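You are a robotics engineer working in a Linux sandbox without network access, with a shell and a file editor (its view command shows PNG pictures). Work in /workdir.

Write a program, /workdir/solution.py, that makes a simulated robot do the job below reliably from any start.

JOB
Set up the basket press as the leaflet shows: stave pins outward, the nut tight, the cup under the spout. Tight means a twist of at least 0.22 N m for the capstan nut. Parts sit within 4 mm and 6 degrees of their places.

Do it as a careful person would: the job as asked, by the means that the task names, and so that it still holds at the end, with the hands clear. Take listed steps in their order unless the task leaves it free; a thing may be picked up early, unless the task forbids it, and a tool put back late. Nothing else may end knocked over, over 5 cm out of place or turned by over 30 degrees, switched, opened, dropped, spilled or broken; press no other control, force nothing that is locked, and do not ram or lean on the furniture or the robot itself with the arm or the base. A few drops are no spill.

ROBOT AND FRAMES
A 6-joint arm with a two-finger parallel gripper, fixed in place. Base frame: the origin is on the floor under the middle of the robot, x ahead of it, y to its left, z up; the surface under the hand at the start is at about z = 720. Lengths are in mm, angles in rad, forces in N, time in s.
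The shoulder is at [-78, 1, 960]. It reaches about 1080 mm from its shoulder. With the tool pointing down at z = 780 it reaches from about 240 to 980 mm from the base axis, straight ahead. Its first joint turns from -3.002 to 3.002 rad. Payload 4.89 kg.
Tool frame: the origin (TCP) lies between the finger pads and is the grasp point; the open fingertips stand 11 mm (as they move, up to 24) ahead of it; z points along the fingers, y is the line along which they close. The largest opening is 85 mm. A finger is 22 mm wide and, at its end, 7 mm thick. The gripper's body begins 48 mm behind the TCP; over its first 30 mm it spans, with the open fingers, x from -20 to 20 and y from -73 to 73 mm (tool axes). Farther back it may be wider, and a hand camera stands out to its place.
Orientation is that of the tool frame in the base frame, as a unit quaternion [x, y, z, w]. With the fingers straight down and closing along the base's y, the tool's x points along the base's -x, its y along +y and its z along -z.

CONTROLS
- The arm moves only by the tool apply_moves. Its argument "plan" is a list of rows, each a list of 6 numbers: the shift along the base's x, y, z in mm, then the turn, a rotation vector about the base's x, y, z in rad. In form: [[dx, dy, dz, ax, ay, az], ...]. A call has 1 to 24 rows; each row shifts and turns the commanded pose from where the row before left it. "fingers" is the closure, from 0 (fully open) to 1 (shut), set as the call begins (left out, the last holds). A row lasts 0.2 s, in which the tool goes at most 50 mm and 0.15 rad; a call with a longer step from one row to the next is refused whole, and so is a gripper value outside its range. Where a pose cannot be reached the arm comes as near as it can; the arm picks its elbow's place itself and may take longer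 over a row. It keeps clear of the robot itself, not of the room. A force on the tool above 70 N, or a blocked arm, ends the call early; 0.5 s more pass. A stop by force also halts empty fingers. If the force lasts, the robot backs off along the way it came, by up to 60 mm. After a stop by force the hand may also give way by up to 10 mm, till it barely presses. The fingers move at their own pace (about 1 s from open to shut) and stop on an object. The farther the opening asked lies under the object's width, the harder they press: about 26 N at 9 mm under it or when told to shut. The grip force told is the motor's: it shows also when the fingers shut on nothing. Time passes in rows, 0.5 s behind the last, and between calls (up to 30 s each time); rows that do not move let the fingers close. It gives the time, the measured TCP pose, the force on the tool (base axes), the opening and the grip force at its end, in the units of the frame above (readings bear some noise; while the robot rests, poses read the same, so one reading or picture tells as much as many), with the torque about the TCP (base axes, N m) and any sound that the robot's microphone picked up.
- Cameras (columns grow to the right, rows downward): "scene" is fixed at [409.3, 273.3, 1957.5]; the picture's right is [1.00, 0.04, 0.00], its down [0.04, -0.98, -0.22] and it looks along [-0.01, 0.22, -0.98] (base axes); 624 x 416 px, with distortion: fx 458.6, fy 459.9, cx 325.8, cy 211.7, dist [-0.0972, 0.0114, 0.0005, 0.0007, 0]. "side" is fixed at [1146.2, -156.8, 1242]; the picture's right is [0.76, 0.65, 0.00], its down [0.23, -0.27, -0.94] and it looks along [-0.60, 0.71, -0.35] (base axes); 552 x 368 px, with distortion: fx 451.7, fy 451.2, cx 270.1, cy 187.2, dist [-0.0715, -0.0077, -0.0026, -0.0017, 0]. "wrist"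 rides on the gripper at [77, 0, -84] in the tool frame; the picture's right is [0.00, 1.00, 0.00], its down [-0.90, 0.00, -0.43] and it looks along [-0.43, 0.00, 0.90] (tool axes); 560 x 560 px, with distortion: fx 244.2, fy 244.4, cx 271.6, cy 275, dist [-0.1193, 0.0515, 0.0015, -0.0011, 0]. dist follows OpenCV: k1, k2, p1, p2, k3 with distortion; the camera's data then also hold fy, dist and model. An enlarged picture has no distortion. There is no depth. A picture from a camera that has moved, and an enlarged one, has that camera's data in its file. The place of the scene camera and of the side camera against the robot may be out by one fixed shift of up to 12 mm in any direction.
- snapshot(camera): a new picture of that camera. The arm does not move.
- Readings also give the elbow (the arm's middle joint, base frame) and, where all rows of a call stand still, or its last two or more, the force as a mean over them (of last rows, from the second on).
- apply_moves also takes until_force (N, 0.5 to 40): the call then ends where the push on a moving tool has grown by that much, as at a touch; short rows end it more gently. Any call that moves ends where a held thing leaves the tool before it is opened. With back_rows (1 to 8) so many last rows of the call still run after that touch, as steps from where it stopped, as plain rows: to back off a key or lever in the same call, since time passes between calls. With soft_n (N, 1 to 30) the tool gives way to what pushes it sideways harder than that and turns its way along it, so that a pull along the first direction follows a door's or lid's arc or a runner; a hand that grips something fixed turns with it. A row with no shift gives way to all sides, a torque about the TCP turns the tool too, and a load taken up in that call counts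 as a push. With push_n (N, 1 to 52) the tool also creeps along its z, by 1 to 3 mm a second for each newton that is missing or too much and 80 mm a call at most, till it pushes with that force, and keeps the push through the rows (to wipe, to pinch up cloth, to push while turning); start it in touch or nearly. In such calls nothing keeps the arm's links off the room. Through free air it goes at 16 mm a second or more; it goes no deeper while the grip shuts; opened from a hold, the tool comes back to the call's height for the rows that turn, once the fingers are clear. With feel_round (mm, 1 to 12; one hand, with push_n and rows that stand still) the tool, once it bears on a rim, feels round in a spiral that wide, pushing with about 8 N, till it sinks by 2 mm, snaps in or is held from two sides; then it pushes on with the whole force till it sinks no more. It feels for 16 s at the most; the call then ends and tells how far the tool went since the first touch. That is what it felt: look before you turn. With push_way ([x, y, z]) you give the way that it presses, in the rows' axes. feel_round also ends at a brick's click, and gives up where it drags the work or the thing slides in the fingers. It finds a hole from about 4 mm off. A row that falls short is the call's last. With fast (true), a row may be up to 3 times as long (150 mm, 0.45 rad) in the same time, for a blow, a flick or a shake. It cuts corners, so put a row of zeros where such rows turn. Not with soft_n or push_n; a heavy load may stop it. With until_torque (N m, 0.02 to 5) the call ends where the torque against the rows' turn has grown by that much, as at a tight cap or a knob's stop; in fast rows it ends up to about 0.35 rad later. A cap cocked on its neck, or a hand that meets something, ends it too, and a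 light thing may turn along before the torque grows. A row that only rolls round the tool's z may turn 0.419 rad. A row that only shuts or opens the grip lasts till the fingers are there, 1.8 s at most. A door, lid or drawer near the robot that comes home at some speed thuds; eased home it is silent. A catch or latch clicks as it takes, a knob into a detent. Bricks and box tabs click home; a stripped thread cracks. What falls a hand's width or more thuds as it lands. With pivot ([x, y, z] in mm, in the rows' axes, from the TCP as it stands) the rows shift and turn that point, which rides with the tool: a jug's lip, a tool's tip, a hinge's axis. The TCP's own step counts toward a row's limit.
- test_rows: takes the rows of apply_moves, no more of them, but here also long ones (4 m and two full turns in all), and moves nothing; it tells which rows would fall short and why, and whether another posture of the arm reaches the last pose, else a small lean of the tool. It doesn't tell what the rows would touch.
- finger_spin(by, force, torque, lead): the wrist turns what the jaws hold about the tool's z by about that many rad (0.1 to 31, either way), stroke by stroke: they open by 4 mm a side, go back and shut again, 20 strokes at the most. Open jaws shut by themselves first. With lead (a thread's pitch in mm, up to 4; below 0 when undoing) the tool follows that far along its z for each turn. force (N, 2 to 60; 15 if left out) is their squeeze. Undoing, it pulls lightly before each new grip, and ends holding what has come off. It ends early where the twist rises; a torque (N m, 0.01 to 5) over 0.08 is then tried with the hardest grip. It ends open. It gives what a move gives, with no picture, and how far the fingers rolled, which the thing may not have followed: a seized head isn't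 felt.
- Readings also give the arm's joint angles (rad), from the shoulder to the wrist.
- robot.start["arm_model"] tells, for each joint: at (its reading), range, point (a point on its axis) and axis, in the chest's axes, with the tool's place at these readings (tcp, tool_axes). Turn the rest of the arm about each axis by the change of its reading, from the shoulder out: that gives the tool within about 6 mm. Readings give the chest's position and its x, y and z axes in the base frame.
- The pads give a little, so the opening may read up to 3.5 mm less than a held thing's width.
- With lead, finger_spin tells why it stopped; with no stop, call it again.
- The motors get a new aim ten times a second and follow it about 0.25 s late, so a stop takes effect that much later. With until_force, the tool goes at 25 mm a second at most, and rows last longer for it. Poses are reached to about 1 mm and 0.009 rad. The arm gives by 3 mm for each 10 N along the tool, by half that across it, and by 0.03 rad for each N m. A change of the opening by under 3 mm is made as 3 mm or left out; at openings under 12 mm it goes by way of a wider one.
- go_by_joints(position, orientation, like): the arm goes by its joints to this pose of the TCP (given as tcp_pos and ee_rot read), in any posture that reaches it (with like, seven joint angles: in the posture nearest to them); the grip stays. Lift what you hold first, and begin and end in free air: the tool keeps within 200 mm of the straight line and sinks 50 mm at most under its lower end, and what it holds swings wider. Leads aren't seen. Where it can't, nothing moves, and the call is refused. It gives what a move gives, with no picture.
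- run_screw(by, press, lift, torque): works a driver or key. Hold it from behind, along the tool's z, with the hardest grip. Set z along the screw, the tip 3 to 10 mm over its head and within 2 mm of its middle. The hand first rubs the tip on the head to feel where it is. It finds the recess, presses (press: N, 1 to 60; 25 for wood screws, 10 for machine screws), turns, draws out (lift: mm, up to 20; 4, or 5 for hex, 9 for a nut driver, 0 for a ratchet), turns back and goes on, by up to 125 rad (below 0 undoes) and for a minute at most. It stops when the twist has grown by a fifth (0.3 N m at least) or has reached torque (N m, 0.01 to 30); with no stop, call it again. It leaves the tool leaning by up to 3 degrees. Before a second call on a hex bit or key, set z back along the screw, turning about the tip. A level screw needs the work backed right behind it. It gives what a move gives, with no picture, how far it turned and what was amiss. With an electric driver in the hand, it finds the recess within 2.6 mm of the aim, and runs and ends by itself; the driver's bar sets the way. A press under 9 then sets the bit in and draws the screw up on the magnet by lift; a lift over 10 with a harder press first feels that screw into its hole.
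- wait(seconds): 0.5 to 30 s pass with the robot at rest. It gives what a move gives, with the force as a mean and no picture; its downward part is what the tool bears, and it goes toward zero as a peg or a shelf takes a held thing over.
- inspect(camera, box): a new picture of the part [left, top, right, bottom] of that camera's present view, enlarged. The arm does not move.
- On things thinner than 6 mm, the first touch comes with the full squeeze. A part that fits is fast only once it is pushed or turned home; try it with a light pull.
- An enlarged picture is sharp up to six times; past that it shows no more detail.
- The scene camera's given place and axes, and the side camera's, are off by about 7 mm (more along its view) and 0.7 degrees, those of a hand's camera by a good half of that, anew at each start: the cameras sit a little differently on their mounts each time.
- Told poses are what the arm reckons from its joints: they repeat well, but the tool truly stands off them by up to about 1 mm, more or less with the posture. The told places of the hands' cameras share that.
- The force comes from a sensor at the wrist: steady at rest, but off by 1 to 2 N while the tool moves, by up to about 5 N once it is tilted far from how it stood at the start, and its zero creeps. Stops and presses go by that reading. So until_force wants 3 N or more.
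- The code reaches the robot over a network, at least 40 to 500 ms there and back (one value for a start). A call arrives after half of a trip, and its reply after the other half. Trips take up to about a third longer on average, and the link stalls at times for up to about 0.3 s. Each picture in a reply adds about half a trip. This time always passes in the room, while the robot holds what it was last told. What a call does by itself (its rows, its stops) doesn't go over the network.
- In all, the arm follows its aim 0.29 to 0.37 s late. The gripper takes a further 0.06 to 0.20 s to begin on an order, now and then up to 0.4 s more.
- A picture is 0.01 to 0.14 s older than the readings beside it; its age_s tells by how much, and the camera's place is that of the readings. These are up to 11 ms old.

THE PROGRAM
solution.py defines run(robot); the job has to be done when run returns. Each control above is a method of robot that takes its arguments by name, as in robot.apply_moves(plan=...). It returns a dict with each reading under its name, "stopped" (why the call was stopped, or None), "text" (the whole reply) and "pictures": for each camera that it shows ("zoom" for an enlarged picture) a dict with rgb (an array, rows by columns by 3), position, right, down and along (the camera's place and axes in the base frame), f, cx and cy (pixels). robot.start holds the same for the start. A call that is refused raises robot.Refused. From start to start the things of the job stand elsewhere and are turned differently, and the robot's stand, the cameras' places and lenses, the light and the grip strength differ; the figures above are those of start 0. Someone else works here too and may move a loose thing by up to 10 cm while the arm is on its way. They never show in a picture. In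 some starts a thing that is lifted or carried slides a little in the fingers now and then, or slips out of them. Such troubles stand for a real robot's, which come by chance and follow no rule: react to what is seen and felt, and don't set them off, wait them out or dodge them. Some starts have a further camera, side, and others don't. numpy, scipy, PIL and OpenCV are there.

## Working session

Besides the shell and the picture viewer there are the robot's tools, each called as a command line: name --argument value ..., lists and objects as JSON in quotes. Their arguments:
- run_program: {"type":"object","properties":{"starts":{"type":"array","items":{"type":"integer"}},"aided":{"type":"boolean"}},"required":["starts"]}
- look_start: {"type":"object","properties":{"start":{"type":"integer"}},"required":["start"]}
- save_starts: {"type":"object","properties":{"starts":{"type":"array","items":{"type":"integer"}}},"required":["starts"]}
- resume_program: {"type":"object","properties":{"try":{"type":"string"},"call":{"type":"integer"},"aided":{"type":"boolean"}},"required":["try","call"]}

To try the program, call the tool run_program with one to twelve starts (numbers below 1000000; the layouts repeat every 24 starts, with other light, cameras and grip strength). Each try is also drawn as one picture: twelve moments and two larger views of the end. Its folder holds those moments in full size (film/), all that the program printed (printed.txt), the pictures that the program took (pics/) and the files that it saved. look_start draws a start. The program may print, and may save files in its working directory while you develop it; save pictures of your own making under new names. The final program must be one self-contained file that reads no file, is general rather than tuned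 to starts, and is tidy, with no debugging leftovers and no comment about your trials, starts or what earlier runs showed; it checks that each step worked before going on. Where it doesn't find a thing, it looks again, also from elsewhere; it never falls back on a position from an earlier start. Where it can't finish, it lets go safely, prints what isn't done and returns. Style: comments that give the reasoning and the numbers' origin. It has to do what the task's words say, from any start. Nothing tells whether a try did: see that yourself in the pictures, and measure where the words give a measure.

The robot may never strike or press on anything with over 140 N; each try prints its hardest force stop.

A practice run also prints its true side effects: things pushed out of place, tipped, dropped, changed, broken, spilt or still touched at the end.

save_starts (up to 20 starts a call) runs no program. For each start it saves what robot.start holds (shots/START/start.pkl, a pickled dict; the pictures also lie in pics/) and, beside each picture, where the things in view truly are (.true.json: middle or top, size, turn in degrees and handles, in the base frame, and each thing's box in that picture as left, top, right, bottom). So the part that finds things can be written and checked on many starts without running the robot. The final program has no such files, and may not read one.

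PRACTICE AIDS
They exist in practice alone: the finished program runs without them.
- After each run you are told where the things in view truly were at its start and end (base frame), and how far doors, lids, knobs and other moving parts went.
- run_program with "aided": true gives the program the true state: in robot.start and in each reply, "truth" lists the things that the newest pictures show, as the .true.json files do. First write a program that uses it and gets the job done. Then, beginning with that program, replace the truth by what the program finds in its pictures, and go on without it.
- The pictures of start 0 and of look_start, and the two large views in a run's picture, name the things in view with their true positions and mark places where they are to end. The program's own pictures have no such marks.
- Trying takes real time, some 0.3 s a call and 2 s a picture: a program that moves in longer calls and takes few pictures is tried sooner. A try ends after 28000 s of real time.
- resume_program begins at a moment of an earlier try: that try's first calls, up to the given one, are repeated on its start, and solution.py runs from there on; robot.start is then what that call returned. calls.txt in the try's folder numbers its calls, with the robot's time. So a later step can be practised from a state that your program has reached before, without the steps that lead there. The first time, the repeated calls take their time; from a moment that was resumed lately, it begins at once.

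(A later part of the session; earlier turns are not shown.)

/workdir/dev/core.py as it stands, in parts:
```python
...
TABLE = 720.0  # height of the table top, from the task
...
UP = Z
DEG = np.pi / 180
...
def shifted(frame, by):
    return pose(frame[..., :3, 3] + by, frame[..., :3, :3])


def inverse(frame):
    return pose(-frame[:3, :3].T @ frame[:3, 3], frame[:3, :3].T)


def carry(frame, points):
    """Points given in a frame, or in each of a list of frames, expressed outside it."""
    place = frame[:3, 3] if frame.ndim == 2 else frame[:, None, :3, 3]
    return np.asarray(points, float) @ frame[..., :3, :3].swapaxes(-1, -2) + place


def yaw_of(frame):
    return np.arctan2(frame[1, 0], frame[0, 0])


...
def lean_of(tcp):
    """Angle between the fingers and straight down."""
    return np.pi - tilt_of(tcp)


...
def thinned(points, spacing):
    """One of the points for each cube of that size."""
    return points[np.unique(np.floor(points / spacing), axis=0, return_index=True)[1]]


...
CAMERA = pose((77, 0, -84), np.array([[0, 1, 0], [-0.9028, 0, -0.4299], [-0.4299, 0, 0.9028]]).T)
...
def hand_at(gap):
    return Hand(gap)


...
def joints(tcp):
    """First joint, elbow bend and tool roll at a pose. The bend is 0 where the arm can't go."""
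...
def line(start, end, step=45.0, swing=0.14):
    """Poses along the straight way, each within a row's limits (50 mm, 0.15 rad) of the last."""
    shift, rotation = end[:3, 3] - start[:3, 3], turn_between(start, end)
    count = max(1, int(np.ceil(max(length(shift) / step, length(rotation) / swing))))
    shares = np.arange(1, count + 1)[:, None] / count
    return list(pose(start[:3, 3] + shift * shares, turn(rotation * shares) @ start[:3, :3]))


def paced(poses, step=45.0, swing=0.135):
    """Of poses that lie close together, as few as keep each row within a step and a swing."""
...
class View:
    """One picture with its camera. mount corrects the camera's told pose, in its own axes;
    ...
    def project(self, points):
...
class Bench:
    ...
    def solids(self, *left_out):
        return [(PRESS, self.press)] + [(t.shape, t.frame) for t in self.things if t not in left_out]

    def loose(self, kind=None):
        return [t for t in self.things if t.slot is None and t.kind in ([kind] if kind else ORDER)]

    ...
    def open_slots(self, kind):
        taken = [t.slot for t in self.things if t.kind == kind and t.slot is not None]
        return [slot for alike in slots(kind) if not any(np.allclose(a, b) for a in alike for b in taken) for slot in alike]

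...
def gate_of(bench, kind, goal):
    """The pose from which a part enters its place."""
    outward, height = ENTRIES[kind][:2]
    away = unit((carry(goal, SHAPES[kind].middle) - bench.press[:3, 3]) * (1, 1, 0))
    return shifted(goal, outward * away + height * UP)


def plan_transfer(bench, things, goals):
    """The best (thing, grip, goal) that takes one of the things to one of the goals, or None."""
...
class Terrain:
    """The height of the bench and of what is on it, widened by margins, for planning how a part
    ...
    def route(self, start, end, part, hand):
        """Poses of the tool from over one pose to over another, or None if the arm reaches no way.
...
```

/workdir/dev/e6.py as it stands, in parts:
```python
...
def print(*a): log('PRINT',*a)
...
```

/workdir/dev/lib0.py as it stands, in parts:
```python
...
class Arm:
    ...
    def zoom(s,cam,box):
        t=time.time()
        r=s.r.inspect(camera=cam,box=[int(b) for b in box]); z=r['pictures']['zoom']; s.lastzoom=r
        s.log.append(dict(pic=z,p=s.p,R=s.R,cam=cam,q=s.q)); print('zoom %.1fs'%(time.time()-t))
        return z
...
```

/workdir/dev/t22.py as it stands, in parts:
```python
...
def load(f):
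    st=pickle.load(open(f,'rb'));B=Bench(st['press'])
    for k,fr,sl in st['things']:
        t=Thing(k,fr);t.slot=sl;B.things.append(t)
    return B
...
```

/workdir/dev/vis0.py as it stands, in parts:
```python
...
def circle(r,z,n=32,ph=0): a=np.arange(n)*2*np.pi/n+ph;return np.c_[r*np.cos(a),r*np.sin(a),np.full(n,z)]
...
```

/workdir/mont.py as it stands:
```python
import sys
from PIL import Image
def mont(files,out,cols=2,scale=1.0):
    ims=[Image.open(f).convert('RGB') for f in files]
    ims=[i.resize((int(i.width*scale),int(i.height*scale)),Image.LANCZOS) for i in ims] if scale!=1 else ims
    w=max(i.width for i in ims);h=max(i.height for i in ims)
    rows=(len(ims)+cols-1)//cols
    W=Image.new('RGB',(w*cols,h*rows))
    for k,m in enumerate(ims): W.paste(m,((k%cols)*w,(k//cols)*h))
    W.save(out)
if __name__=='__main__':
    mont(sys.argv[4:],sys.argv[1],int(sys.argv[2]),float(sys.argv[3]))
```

```bash
cd /workdir/runs; for d in 019_* 020_* 025_* 030_*; do grep -a -A8 "PICK hoop.*w 12.4" $d/log.txt | grep -a "PICK\|rows.* 0 {}\|load" | sed 's/.*PICK hoop//; s/.*rows.*T \[[^]]*\]//; s/.*load//' | tr '\n' ' ' | cut -c1-330 | sed "s/^/$d /"; echo; done | sed 's/  */ /g' | grep -v '^$'; sed -n '/\[ 4[89].\]\|\[ 5[01].\]/p' 030_start22/log.txt | cut -c1-230
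```

```text
019_start1 [409.76 20.53 9.1 ] tilt 0 lean 15 pad [91.78 0. 14.9 ] w 12.4 28.4 call 402 gap 14.1 ok [-0.78 -0.13 0.81 0.07 -0.28 -0.1 ] v059 ok [ 0. 0.64 -0. -0.29 -0. -0.44] v060 
019_start2 [361.72 207.88 9.1 ] tilt 0 lean 0 pad [-91. 0. 12.] w 12.4 28.4 call 456 gap 14.0 ok [-0.01 1.05 0. 0.22 0. 0.5 ] v058 ok [ 0. -0.25 -0. -0.25 0. -0.33] v059 
019_start4 [430.43 146.63 9.1 ] tilt 0 lean 15 pad [-91.78 0. 14.9 ] w 12.4 28.4 call 325 gap 14.0 ok [-0. -0.59 0. 0.35 -0. -0.56] v050 SLID [ 1.28 -0.99 -5.11 0.12 2.91 -0.5 ] v051 
019_start5 [363.13 129.62 9.1 ] tilt 0 lean 0 pad [-91. 0. 12.] w 12.4 28.4 call 394 gap 14.0 SLID [ 1.41 -0.18 0.38 -0.03 0.08 0.04] v055 ok [ 0. 0.26 0. -0.01 0. 0.01] v056 
019_start7 [505.31 -0.56 9.1 ] tilt 0 lean 0 pad [91. 0. 12.] w 12.4 28.4 call 508 gap 14.0 ok [-0. -0.18 -0. 0.5 -0. -0.19] v071 ok [ 0. -0.22 0. 0.34 0. 0.12] v072 
020_start1 [409.88 20.31 9.1 ] tilt 0 lean 15 pad [91.78 0. 14.9 ] w 12.4 28.4 call 395 gap 14.1 ok [ 0. -0.1 -0. 0.04 0. 0.02] v058 ok [ 0. 0.56 -0. -0.21 0. -0.39] v059 
020_start10 [440.13 13.74 9.1 ] tilt 0 lean 15 pad [-91.78 0. 14.9 ] w 12.4 28.4 call 713 gap 14.0 SLID [-0.03 -0.43 -1.47 -0.13 1.31 0.2 ] v080 ok [ 0. 0.46 0. 0.08 0. -0.26] v081 
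020_start12 [452.99 77.32 9.1 ] tilt 0 lean 22 pad [-93.3 0. 17.54] w 12.4 28.4 call 348 gap 14.1 SLID [-12.36 0.21 -31.52 -0.08 20.99 -0.02] v050 [-53.33 -3.05 138.48] tilt 36 lean 36 pad [91. 0. 12.] w 12.4 28.4 call 480 [-53. -3.18 138.12] tilt 37 lean 37 pad [91. 0. 12.] w 12.4 28.4 call 497 [-53.05 -3.19 138
020_start13 [489.25 -8.68 9.1 ] tilt 0 lean 0 pad [-91. 0. 12.] w 12.4 28.4 call 406 gap 14.0 SLID [ 3.82 -0.47 1.9 0.09 -2.67 -0.17] v055 ok [-0. -0.12 -0. 0.04 -0. -0.08] v056 
020_start14 [320.67 19.33 9.1 ] tilt 0 lean 0 pad [-91. 0. 12.] w 12.4 28.4 call 446 gap 14.0 ok [-0. -0.2 0. 0.09 -0. -0.14] v060 ok [-0. -0.17 0. 0.03 -0. -0.1 ] v061 
020_start15 [300.12 45.85 9.1 ] tilt 0 lean 0 pad [-91. 0. 12.] w 12.4 28.4 call 349 gap 13.9 [132.68 156.92 16.19] tilt 5 lean 5 pad [-91. 0. 12.] w 12.4 28.4 call 375 gap 13.9 [138.42 165.41 15.99] tilt 5 lean 5 pad [-91. 0. 12.] w 12.4 28.4 call 399 gap 13.9 SLID [ -0.3 0.06 -10.36 0.01 6.45 -0.13] v052 o
020_start16 [-550.05 64.59 9.1 ] tilt 0 lean 0 pad [-91. 0. 12.] w 12.4 28.4 call 669 gap 14.0 [-168.72 146.94 19.26] tilt 8 lean 6 pad [-91. 0. 12.] w 12.4 28.4 call 695 gap 14.0 stops so far: 1, the hardest at 99 N SLID [ 1.81 0.35 0. -0.01 0.91 0.03] v077 ok [-0. 0.29 0. -0. -0. 0.02] v078 
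020_start3 [315.86 59.08 9.1 ] tilt 0 lean 7 pad [91.39 0. 14.97] w 12.4 28.4 call 328 gap 14.0 ok [ 0. -0.51 -0. 0.15 0. 0.3 ] v050 SLID [-1.45 -0.24 2.73 0.12 1.36 0.2 ] v051 
020_start6 [358.06 87.91 9.1 ] tilt 0 lean 23 pad [93.3 0. 17.54] w 12.4 28.4 call 401 gap 14.0 ok [-0. 0.08 0. 0.07 0. 0.15] v055 ok [ 0. 0.22 -0. 0.05 -0. -0.02] v056 
020_start8 [350.87 91.75 9.1 ] tilt 0 lean 0 pad [-91. 0. 12.] w 12.4 28.4 call 414 gap 14.1 ok [-0. 0.59 -0. -0.03 -0. 0.12] v050 ok [ 0. 0.34 0. 0.27 -0. 0.04] v051 
025_start9 [368.04 133.13 9.1 ] tilt 0 lean 0 pad [-91. 0. 12.] w 12.4 28.4 call 362 gap 14.1 ok [-0. 0.13 -0. 0.19 0. 0.12] v052 ok [-0. 0.5 -0. -0.12 0. 0.12] v053 
030_start18 [454.22 -24.34 9.1 ] tilt 0 lean 0 pad [-91. 0. 12.] w 12.4 28.4 call 358 gap 14.0 ok [-0. -0.35 -0. 0.13 -0. -0.11] sup 0.50 v053 ok [-0. -0.21 -0. 0.11 -0. -0.18] sup 0.53 v054 
030_start19 [301.26 84.59 9.1 ] tilt 0 lean 0 pad [91. 0. 12.] w 12.4 28.4 call 360 gap 14.0 ok [ 0.01 1.07 -0. 0.07 -0. -0.76] sup 0.63 v050 ok [ 0. -0.02 -0. -0.2 -0. -0.22] sup 0.58 v051 
030_start20 [-549.44 198.05 9.1 ] tilt 0 lean 8 pad [-90.61 0. 14.97] w 12.4 28.4 call 399 gap 14.1 ok [-0. 0.82 0. 0.17 0. 0.33] sup 0.57 v054 ok [ 0. -0.12 -0. -0.05 0. -0.1 ] sup 0.62 v055 
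030_start21 [395.74 155.35 9.1 ] tilt 0 lean 15 pad [-91.78 0. 14.9 ] w 12.4 28.4 call 388 gap 13.9 ok [ 0. -0.24 0. -0.2 -0. 0.18] sup 0.57 v055 ok [ 0. -0.19 0. -0.08 -0. 0.11] sup 0.54 v056 
030_start22 [456.93 22.67 9.1 ] tilt 0 lean 0 pad [91. 0. 12.] w 12.4 28.4 call 623 gap 14.0 ok [ 0. 0.24 -0. -0.06 0. -0.04] sup 0.48 v091 ok [-0. -0.39 0. -0.07 0. -0.12] sup 0.47 v092 
030_start23 [460.24 40.43 9.1 ] tilt 0 lean 0 pad [-91. 0. 12.] w 12.4 28.4 call 357 gap 14.0 ok [-0. -0.38 -0. 0.38 -0. -0.25] sup 0.65 v050 ok [ 0. -0.18 0. 0.03 -0. -0.05] sup 0.74 v051 
030_start35 [495.22 12.21 9.1 ] tilt 0 lean 0 pad [-91. 0. 12.] w 12.4 28.4 call 392 gap 14.1 ok [ 0. 0.56 -0. -0.04 0. -0. ] sup 0.45 v055 ok [ 0. -0.25 -0. 0.01 0. -0.02] sup 0.50 v056 
030_start36 [-549.29 19.94 9.1 ] tilt 0 lean 0 pad [91. 0. 12.] w 12.4 28.4 call 457 gap 13.9 SLID [ 20.96 -0.14 -54.54 0.4 -34.24 0.12] sup 0.66 v077 SLID [ 6.03 -1.15 -22.21 0.09 -13.35 0.5 ] sup 0.56 v078 [-550.98 20.67 9.5 ] tilt 0 lean 0 pad [91. 0. 12.] w 12.4 28.4 call 511 gap 13.9 SLID [ 21.76 0.82
[ 480]    lower 21.4 F [ 1.2 -0.5  1.4]
[ 484]      rows t=417 14 None {'until_force': 4} -> [-62.52 -27.56 171.3 ] F [ 1.5 -0.2  1. ] T [-0.01, 0.17, 0.03] gap 10.1 stopped in row 14: touch
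[ 484]    lower 0.1 F [ 1.5 -0.2  1. ]
[ 488]    fit stave moved [-0.04  0.25  0.    0.   -0.    0.38] score 0.68 v026
[ 488] STEP stave call 222 t 422.0 MB 399
[ 489] PICK stave [ 77.1  148.54  49.  ] tilt 0 lean 22 pad [ 0.  0. 85.] w 10 26 call 222
[ 492]    fit stave moved [ 0.33  0.39  0.   -0.   -0.   -0.08] score 0.90 v027
[ 498]      rows t=435 3 0 {} -> [ 79.7  144.13  98.1 ] F [ 1.   -0.84  0.63] T [0.07, 0.15, 0.07] gap 10.1 
[ 501]   INSERT [-39.44 -54.29  72.  ] 144 call 230
[ 513]    SWUNG? [ 5.18 -0.18  2.54 -0.05 -1.29  0.03] 0.16 0.20 v028
[ 513]    load ok [ 0.    0.12 -0.    0.3  -0.   -0.12] sup 0.16 v029
[ 517]      rows t=450 2 None {'until_force': 4} -> [-36.94 -60.78 195.5 ] F [ 0.6 -0.8  0.1] T [0.09, 0.12, 0.05] gap 0.0 stopped in row 2: the held thing left the tool; the commanded pose is now the measured one
[ 517] PRINT Trying again: the stave has left the fingers.
[ 517] REVIEW [-40.98 -57.36 146.39] call 236
```

```bash
cd /workdir/runs; cat ../dev/mont.py | head -30; sed -n '/\[15[89].\]\|\[16[012].\]/p' 030_start22/log.txt | cut -c1-230; ls 030_start22 | head -20; grep -a -n "gap\|grip" 030_start36/calls.txt | head -5; head -5 030_start36/calls.txt | cut -c1-200
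```

```text
[1585]    fit block moved [-1.82  0.21 -0.    0.   -0.    0.26] score 0.89 v106
[1591]      rows t=1481 3 0 {} -> [ 213.25 -210.36   31.5 ] F [ 0.83  1.   -0.4 ] T [-0.09, 0.14, -0.01] gap 25.9 
[1594]   INSERT [ 22.   0. 168.] -90 call 725
[1603]    SWUNG? [  4.99   0.47  -6.58   0.02 -11.99  -0.25] 0.21 0.31 v107
[1603]    load SLID [  0.31  -0.64 -14.89   0.     0.09  -0.2 ] sup 0.23 v108
[1611]    SWUNG? [ 14.92  -0.14 -10.46   0.05 -13.49   0.03] 0.05 0.21 v109
[1611]    load SLID [-2.14  0.04  2.25 -0.06  4.7  -0.15] sup 0.11 v110
[1612]    press [ 0.01 -0.37  0.06]
[1615]    lower 5.8 F [ 1.   0.5 -0.2]
[1617]    lower -4.3 F [ 1.1  1.2 -0.3]
[1622]    fit block moved [ 3.84 -2.87  0.   -0.    0.    6.4 ] score 0.25 v111
[1622] PRINT Trying again: the block isn't seen in its place.
[1622] REVIEW [ 22.    0.  183.1] call 741
calls.txt
film
film.png
log.txt
pics
printed.txt
solution.py
state_0052_bag.pkl
state_0076_bag.pkl
state_0086_review.pkl
state_0100_bag.pkl
state_0123_stave.pkl
state_0146_stave.pkl
state_0169_stave.pkl
state_0200_stave.pkl
state_0222_stave.pkl
state_0236_review.pkl
state_0251_stave.pkl
state_0266_review.pkl
state_0281_stave.pkl
1 0.2 s snapshot
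2 5.7 s apply_moves
3 5.9 s inspect
4 10.5 s apply_moves
5 10.8 s inspectcat: ../dev/mont.py: No such file or directory
```

```bash
cd /workdir; cat > dev/mont.py <<'E'
import sys,cv2,numpy as np
fs=sys.argv[2:];n=int(sys.argv[1]);S=420
ims=[cv2.resize(cv2.imread(f),(S,S)) for f in fs]
for im,f in zip(ims,fs): cv2.putText(im,f.split('/')[-1][:14],(4,16),0,0.55,(0,255,255),2)
ims+=[np.zeros((S,S,3),np.uint8)]*(-len(ims)%n)
cv2.imwrite('/tmp/m.png',np.vstack([np.hstack(ims[i:i+n]) for i in range(0,len(ims),n)]))
E
d=runs/030_start22; python3 dev/mont.py 4 $d/v027* $d/v028* $d/v029* $d/v030* $d/v107* $d/v108* $d/v109* $d/v110*
```

```text
(no output)
```

View /tmp/m.png

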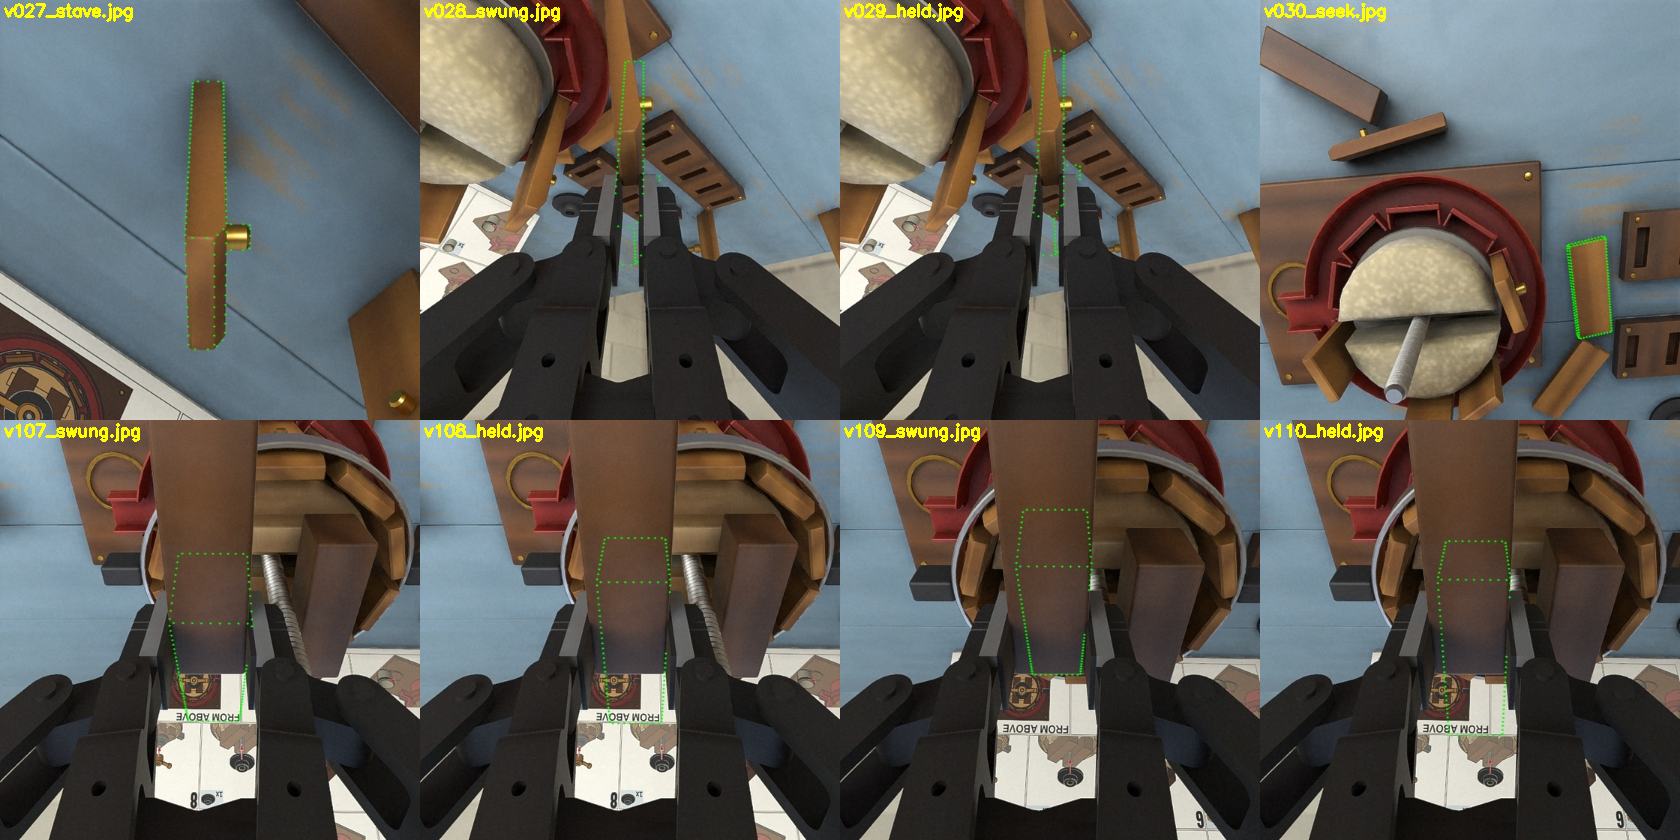

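```bash
cd /workdir/runs/030_start22; ls pics | sed -n 1,6p; sed -n '223,237p;717,735p' calls.txt; ls pics | grep -c png;  ls pics | grep png | awk -F_ '{print $1}' | tr '\n' ' ' | cut -c1-900
```

```text
000_scene.json
000_scene.png
000_side.json
000_side.png
000_wrist.json
000_wrist.png
223 426.3 s apply_moves
224 426.5 s inspect
225 427.7 s apply_moves
226 432.2 s apply_moves
227 433.4 s apply_moves
228 435.2 s apply_moves
229 435.4 s inspect
230 436.8 s apply_moves
231 442.7 s apply_moves
232 445.5 s apply_moves
233 445.7 s inspect
234 446.1 s inspect
235 447.3 s apply_moves
236 449.8 s apply_moves
237 455.5 s apply_moves
717 1463.2 s inspect
718 1471.7 s apply_moves
719 1471.9 s inspect
720 1473.1 s apply_moves
721 1477.6 s apply_moves
722 1478.8 s apply_moves
723 1480.9 s apply_moves
724 1481.1 s inspect
725 1482.7 s apply_moves
726 1488.4 s apply_moves
727 1488.6 s inspect
728 1489.3 s inspect
729 1491.0 s apply_moves
730 1492.3 s apply_moves
731 1494.4 s apply_moves
732 1494.6 s inspect
733 1495.2 s inspect
734 1495.6 s inspect
735 1496.8 s apply_moves
291
000 000 000 001 003 006 009 011 015 018 020 023 025 028 030 032 035 037 040 043 045 048 050 052 055 058 060 063 065 069 075 080 085 086 094 098 1003 1016 1030 1043 104 1056 1070 1085 109 111 113 116 1177 1182 1185 1189 118 1190 1197 1200 1202 1204 1206 1208 120 1210 1213 123 126 131 136 140 141 149 152 157 162 166 167 175 177 183 187 192 193 200 202 208 212 217 218 234 236 241 245 249 250 258 260 265 270 271 276 278 280 282 285 287 289 297 300 309 311 313 315 317 320 322 328 332 339 341 343 345 347 349 352 358 361 370 372 374 376 378 380 382 385 390 393 397 398 405 408 413 416 420 421 428 430 436 441 445 446 453 456 461 466 470 471 483 486 488 490 492 494 496 498 500 503 505 507 509 511 513 515 517 519 521 523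 525 527 529 531 533 535 537 539 542 544 546 548 550 552 554 558 560 566 569 577 579 581 583 585 588 590 597 601 608 610 612 614 616 618 620 622 627 632 636 637 648 650 655 658 662 
```

```bash
cd /workdir/runs/030_start22; ls pics/22[0-9]_*png pics/23[0-6]_*png pics/7[12][0-9]_*png; cd /workdir/dev; cat > t34.py <<'E'
from t22 import *
def show(f,kind,near,out):
    B=load(f);P=inverse(B.press)
    for t in B.things:
        if t.slot is None: print(t.kind,carry(P,t.middle).round(),round(yaw_of(P@t.frame)/DEG))
    goals=[B.press@s for s in B.open_slots(kind)]
    t,gr,g=plan_transfer(B,B.loose(kind),goals);print('PLAN',carry(P,t.middle),carry(P,g[:3,3]))
    held=inverse(gr.local);part=carry(held,np.r_[t.shape.hull,thinned(t.shape.cloud,8.0)])
    tcp=shifted(t.frame@gr.local,8*UP)
    w=Terrain(B,t).route(tcp,gate_of(B,kind,g)@gr.local,part,hand_at(round(gr.width)).skin)
    for p in line(tcp,w[0],20)+w[:1]+paced(w,25):
        pts=carry(p,part);d=[(KDTree(carry(fr,sh.cloud)).query(pts)[0].min(),KDTree(carry(fr,sh.cloud)).query(carry(p,hand_at(round(gr.width)).skin))[0].min()) for sh,fr in B.solids(t)]
        d=np.array(d);print(carry(P,carry(p@held,t.shape.middle)).round(),'low %.0f'%(pts[:,2].min()-TABLE),'part %.0f hand %.0f'%tuple(d.min(0)),'lean %.0f yaw %.0f'%(lean_of(p)/DEG,yaw_of(P@p)/DEG),'roll %.2f'%joints(p)[2])
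show('../runs/030_start22/state_0222_stave.pkl','stave',0,0)
E
python3 t34.py
```

```text
pics/234_zoom.png
pics/236_zoom.png
pics/710_zoom.png
pics/714_zoom.png
pics/718_zoom.png
pics/719_zoom.png
pics/726_zoom.png
pics/729_zoom.png
leaflet [-40. 315. 133.] -2
rack [-280.  -20.    9.] 0
rack [-280.   85.    9.] 0
hoop [457.  23.   9.] 178
plate [ 223. -142.   14.] 5
plate [ 408. -165.   14.] 24
block [  64. -167.   15.] 149
block [ 185. -213.   15.] 6
disc [-259.  183.   10.] 4
cup [293.  15.  21.] -3
nut [-493.  141.   13.] 85
stave [-408.   30.   49.] 121
stave [-139.   95.   49.] 26
stave [-23. 151.  49.] -89
stave [ 77. 149.  49.] 131
stave [-524. -134.   49.] -76
stave [-121.  174.   49.] -66
PLAN [ 77.1  148.54  49.  ] [-39.44 -54.29  72.  ]
[ 77. 149.  69.] low 20 part 34 hand 36 lean 22 yaw -49 roll -1.21
[ 77. 149.  69.] low 20 part 34 hand 36 lean 22 yaw -49 roll -1.21
[ 62. 167.  69.] low 20 part 53 hand 36 lean 22 yaw -47 roll -1.20
[ 41. 178.  69.] low 20 part 47 hand 33 lean 22 yaw -45 roll -1.20
[ 20. 189.  69.] low 20 part 31 hand 26 lean 22 yaw -44 roll -1.20
[ -2. 200.  76.] low 27 part 23 hand 19 lean 22 yaw -42 roll -1.20
[-23. 210.  69.] low 20 part 28 hand 24 lean 22 yaw -40 roll -1.20
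[-46. 213.  69.] low 20 part 27 hand 30 lean 22 yaw -38 roll -1.20
[-70. 213.  69.] low 20 part 28 hand 38 lean 22 yaw -37 roll -1.20
[-91. 213.  76.] low 27 part 26 hand 25 lean 22 yaw -35 roll -1.20
[-100.  213.   94.] low 45 part 26 hand 32 lean 22 yaw -34 roll -1.20
[-122.  222.   99.] low 50 part 22 hand 31 lean 22 yaw -33 roll -1.20
[-143.  223.  108.] low 59 part 21 hand 41 lean 22 yaw -31 roll -1.20
[-151.  219.  126.] low 77 part 20 hand 57 lean 22 yaw -31 roll -1.20
[-159.  215.  143.] low 94 part 21 hand 75 lean 22 yaw -30 roll -1.20
[-163.  209.  161.] low 112 part 26 hand 92 lean 22 yaw -30 roll -1.20
[-163.  185.  167.] low 118 part 25 hand 94 lean 22 yaw -30 roll -1.21
[-170.  169.  149.] low 100 part 29 hand 80 lean 22 yaw -29 roll -1.22
[-174.  161.  131.] low 82 part 35 hand 67 lean 22 yaw -29 roll -1.23
[-179.  153.  114.] low 65 part 40 hand 54 lean 22 yaw -28 roll -1.23
[-183.  145.   96.] low 47 part 36 hand 39 lean 22 yaw -28 roll -1.23
[-192.  126.   88.] low 39 part 20 hand 31 lean 22 yaw -27 roll -1.24
[-193.  103.   88.] low 39 part 20 hand 25 lean 22 yaw -26 roll -1.26
[-193.   79.   88.] low 39 part 20 hand 24 lean 22 yaw -26 roll -1.27
[-183.   58.   89.] low 40 part 22 hand 12 lean 22 yaw -26 roll -1.28
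[-172.   36.   92.] low 43 part 25 hand 11 lean 22 yaw -27 roll -1.30
[-162.   15.   92.] low 43 part 26 hand 13 lean 22 yaw -28 roll -1.32
[-151.   -6.   88.] low 39 part 24 hand 21 lean 22 yaw -28 roll -1.34
[-148.  -30.   88.] low 39 part 26 hand 21 lean 22 yaw -28 roll -1.36
[-143.  -52.   88.] low 39 part 29 hand 19 lean 22 yaw -28 roll -1.38
[-132.  -73.   82.] low 33 part 23 hand 13 lean 22 yaw -29 roll -1.40
[-114.  -87.   81.] low 32 part 20 hand 18 lean 22 yaw -31 roll -1.42
[-102.  -87.  100.] low 51 part 28 hand 24 lean 22 yaw -32 roll -1.42
[-93. -87. 117.] low 68 part 23 hand 30 lean 22 yaw -33 roll -1.43
[-84. -88. 135.] low 86 part 18 hand 35 lean 22 yaw -34 roll -1.43
[-66. -91. 147.] low 98 part 16 hand 36 lean 22 yaw -36 roll -1.43ls: cannot access 'pics/22[0-9]_*png': No such file or directory
```

```bash
cd /workdir/runs/030_start22; cat pics/436_zoom.json | head -c 600; echo; ls pics/*.png | sed 's/.*\///; s/_.*//' | sort -n | tail -3; awk '$NF=="inspect"{n++; if($1==224||$1==229||$1==233||$1==719||$1==724) print $1,n}' calls.txt; ls pics/*zoom.png | sed 's/.*\///; s/_.*//' | sort -n | awk '{print NR": "$1}' | sed -n '60,85p' | tr '\n' ' '
```

```text
{"position": [420.2, 417.0, 866.4], "right": [-0.2432, 0.97, -0.0004], "down": [0.6428, 0.1614, 0.7488], "along": [0.7264, 0.1819, -0.6627], "f": 555.4, "cx": 312.8, "cy": 246.2, "age_s": 0.046}
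1208
1210
1213
224 71
229 72
233 73
719 223
724 224
60: 208 61: 212 62: 217 63: 218 64: 234 65: 236 66: 241 67: 245 68: 249 69: 250 70: 258 71: 260 72: 265 73: 270 74: 271 75: 276 76: 278 77: 280 78: 282 79: 285 80: 287 81: 289 82: 297 83: 300 84: 309 85: 311 
```

```bash
cd /workdir/runs/030_start22; L=($(ls pics/*zoom.png | sed 's/.*\///; s/_.*//' | sort -n)); f(){ echo pics/${L[$(($1-1))]}_zoom.png; }; python3 ../../dev/mont.py 4 $(f 71) $(f 72) $(f 73) $(f 74) $(f 223) $(f 224) $(f 225) $(f 226)
```

```text
(no output)
```

View /tmp/m.png

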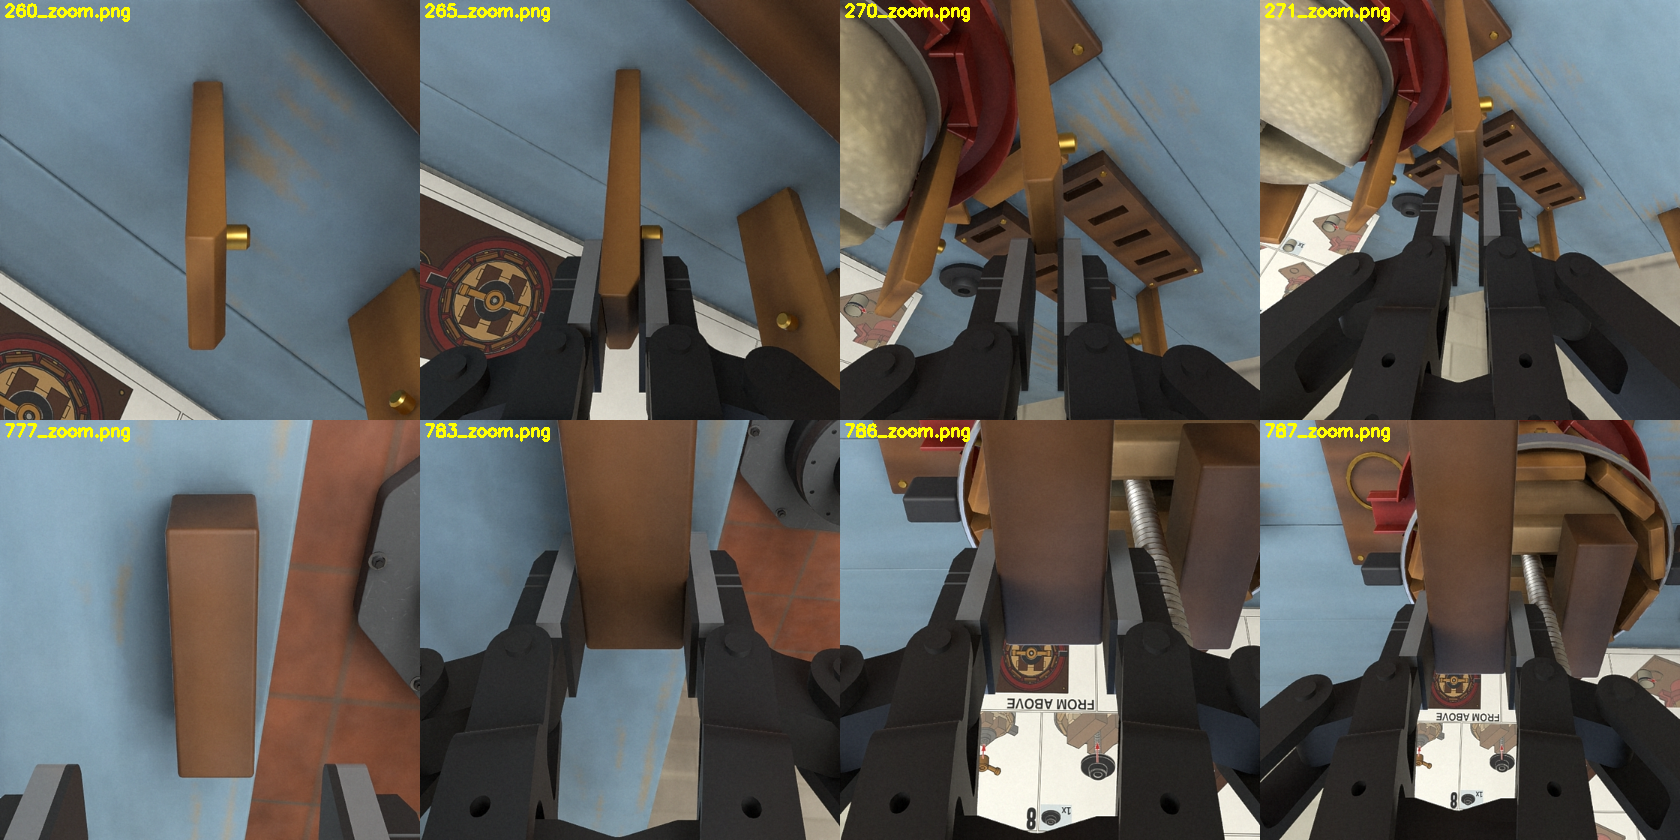

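```bash
cd /workdir/dev; cat > pv.py <<'E'
from t22 import *
import json,glob
def zooms(d): return sorted(glob.glob(d+'/pics/*zoom.png'),key=lambda f:int(f.split('/')[-1].split('_')[0]))
def zoom_of(d,call):
    cs=[int(l.split()[0]) for l in open(d+'/calls.txt') if l.split()[-1]=='inspect'];return zooms(d)[cs.index(call)]
def view(f,st,gap=85):
    j=json.load(open(f[:-3]+'json'));j['rgb']=cv2.imread(f)[...,::-1].copy()
    v=View(j,st['mount'],None,gap,st['blue']);v.tcp=v.told@inverse(CAMERA);return v
def draw(v,items,scale=1):
    im=cv2.resize(v.raw,None,fx=scale,fy=scale)
    for pts,col in items:
        for q in v.project(pts)*scale:
            if np.abs(q).max()<5000: cv2.circle(im,tuple(np.int32(q*16).tolist()),16,col,-1,cv2.LINE_AA,4)
    return im[...,::-1]
E
cat > t35.py <<'E'
from pv import *
d='../runs/030_start22';f=d+'/state_0222_stave.pkl';st=pickle.load(open(f,'rb'));B=load(f)
t,gr,g=plan_transfer(B,B.loose('stave'),[B.press@s for s in B.open_slots('stave')])
held=inverse(gr.local);part=carry(held,np.r_[t.shape.hull,thinned(t.shape.cloud,8.0)])
w=np.array(Terrain(B,t).route(shifted(t.frame@gr.local,8*UP),gate_of(B,'stave',g)@gr.local,part,hand_at(10).skin))
path=(w@held)[:,:3,3];ims=[]
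cs=[int(l.split()[0]) for l in open(d+'/calls.txt') if l.split()[-1]=='inspect']
for c in [c for c in cs if 236<c<252][:6]:
    v=view(zoom_of(d,c),st)
    ims.append(cv2.resize(draw(v,[(carry(x.frame,x.shape.edge[x.shape.crease]),(0,255,0)) for x in B.things if x.slot is None]+[(path,(255,255,0))]),(560,560)))
cv2.imwrite('/tmp/m.png',np.vstack([np.hstack(ims[:3]),np.hstack(ims[3:])]))
E
python3 t35.py
```

```text
(no output)
```

View /tmp/m.png

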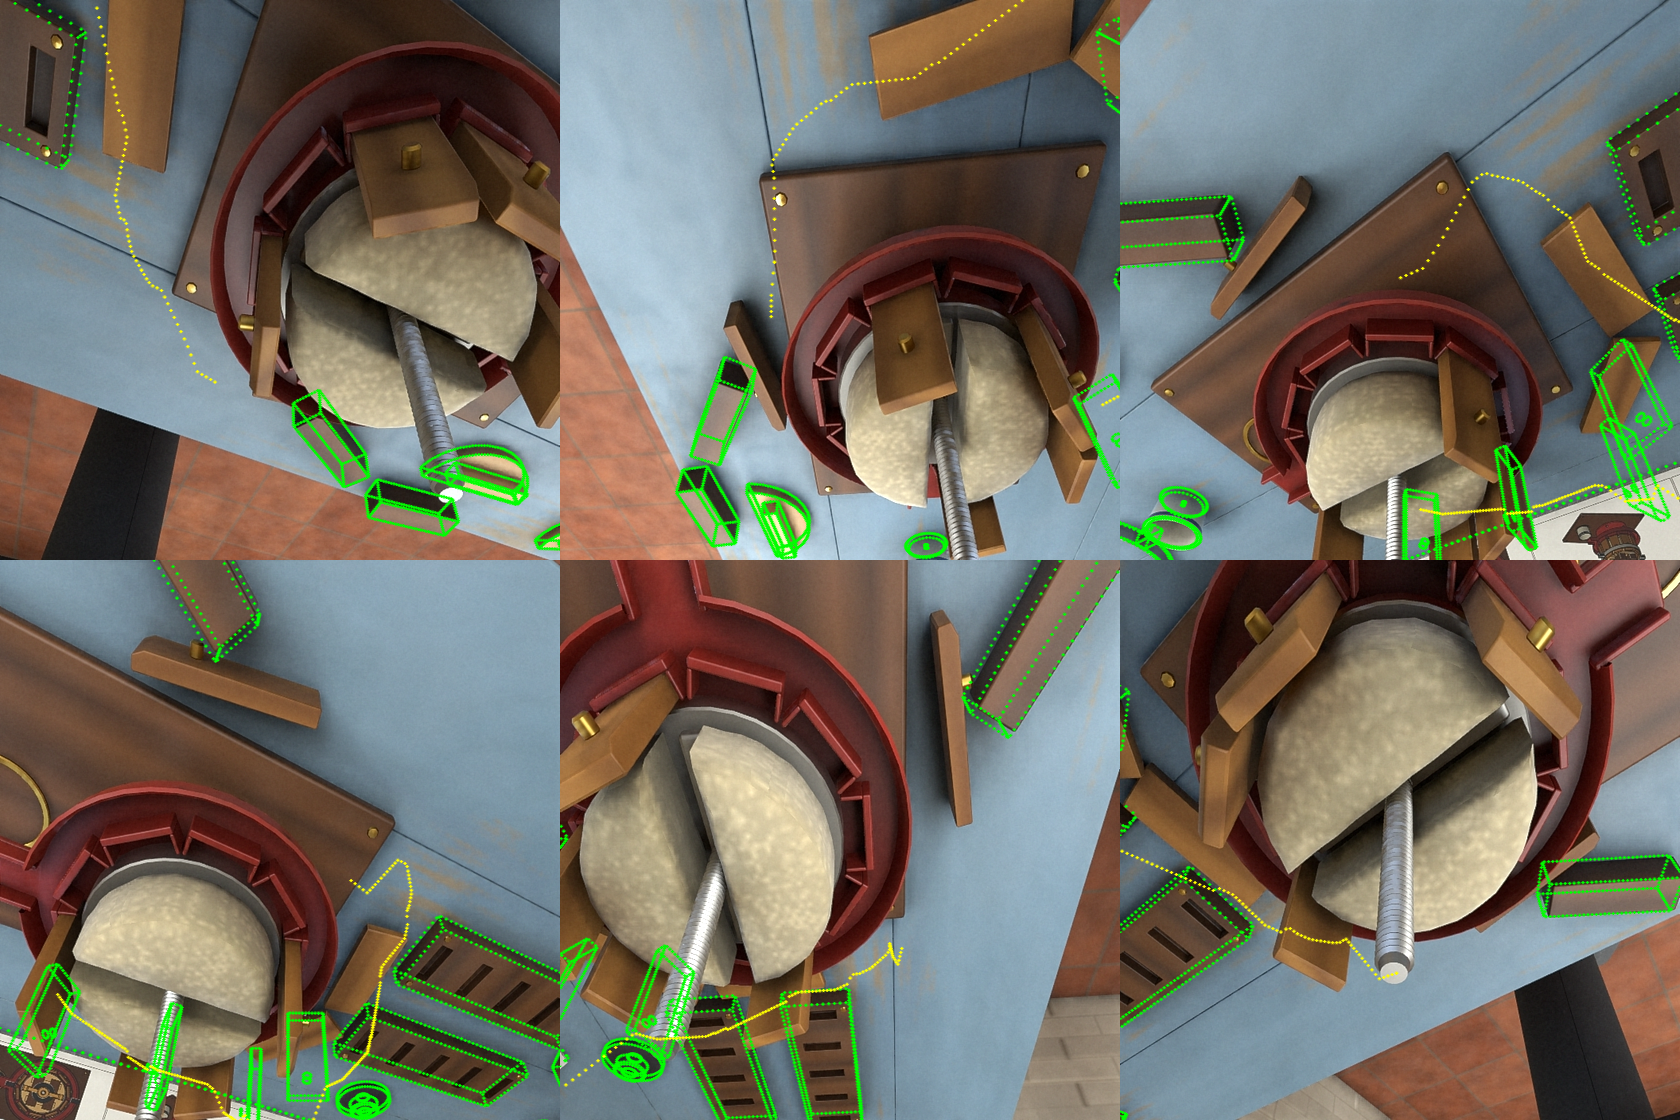

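```bash
cd /workdir; d=runs/030_start36; python3 dev/mont.py 4 $d/v074* $d/v076* $d/v077* $d/v078* $d/v090* $d/v092* $d/v093* $d/v094*; sed -n '/\[12[89].\]/,/STEP plate/p' $d/log.txt | cut -c1-220; sed -n '464,472p;552,560p;580,590p' $d/calls.txt
```

```text
[1281]    seek stave [-61.41  19.56 121.24] tilt 4 score 0.63 v087
[1281] STEP hoop call 549 t 1133.4 MB 487
[1281] PICK hoop [-550.26   18.66    9.43] tilt 0 lean 0 pad [91.  0. 12.] w 12.4 28.4 call 549
[1289]    fit hoop moved [-0.73  0.5   0.   -0.    0.   -0.51] score 0.71 v088
[1297]      rows t=1156 3 0 {} -> [-486.75   82.42   27.4 ] F [-0.02 -0.18  0.81] T [-0.12, -0.04, 0.04] gap 13.9 
[1300]   INSERT [  0.    0.  144.2] 0 call 557
[1306]      rows t=1162 23 None {} -> [-148.34  104.68   99.9 ] F [-0.3  0.7  0.3] T [-0.13, -0.03, -0.02] gap 0.0 stopped in row 19: the held thing left the tool; the commanded pose is now the measured one
[1306] PRINT Trying again: the hoop has left the fingers.
[1306] REVIEW [-234.08   74.66   82.57] call 558
[1344]    seek hoop [-305.69   68.18   26.96] tilt 0 score 0.83 v089
[1344] STEP hoop call 572 t 1189.7 MB 487
[1345] PICK hoop [-305.69   68.18   26.96] tilt 0 lean 0 pad [91.  0. 12.] w 12.4 28.4 call 572
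[1357]    fit hoop moved [-0.56  0.01 -0.    0.   -0.   -0.43] score 0.79 v090
[1364]      rows t=1219 3 0 {} -> [-392.7    44.25   44.4 ] F [-0.65 -0.15  0.45] T [-0.14, -0.09, -0.04] gap 13.9 
[1367]   INSERT [  0.    0.  144.2] 0 call 580
[1393]    SWUNG? [ 17.48   0.57 -48.94   0.08 -33.02  -0.21] 0.09 0.47 v091
[1393]    load SLID [ 17.18   0.87 -49.07  -0.04 -33.02  -0.34] sup 0.46 v092
[1405]    load SLID [  4.53  -0.02 -18.12   0.25 -11.71  -0.12] sup 0.66 v093
[1408]    press [ 0.14 -0.23 -0.19]
[1412]    lower 28.6 F [-0.4 -0.2 -0.7]
[1417]      rows t=1256 17 None {'until_force': 4} -> [105.32  -0.7  166.6 ] F [-0.2 -0.6  0.9] T [-0.05, -0.01, -0.04] gap 13.9 stopped in row 17: touch
[1417]    lower 2.9 F [-0.2 -0.6  0.9]
[1423]    fit hoop moved [-1.48 -0.78  0.   -0.   -0.   -0.08] score 0.65 v094
[1423] STEP plate call 595 t 1261.3 MB 487
464 918.2 s inspect
465 919.7 s apply_moves
466 925.8 s apply_moves
467 927.3 s apply_moves
468 932.9 s apply_moves
469 934.3 s apply_moves
470 934.5 s inspect
471 944.6 s apply_moves
472 949.3 s apply_moves
552 1147.9 s apply_moves
553 1152.5 s apply_moves
554 1153.7 s apply_moves
555 1155.8 s apply_moves
556 1156.0 s inspect
557 1157.5 s apply_moves
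558 1162.5 s apply_moves
559 1167.3 s apply_moves
560 1167.5 s inspect
580 1221.0 s apply_moves
581 1225.1 s apply_moves
582 1240.1 s apply_moves
583 1240.3 s inspect
584 1240.9 s inspect
585 1245.6 s apply_moves
586 1247.2 s apply_moves
587 1247.5 s inspect
588 1249.3 s inspect
589 1250.7 s apply_moves
590 1252.0 s apply_moves
```

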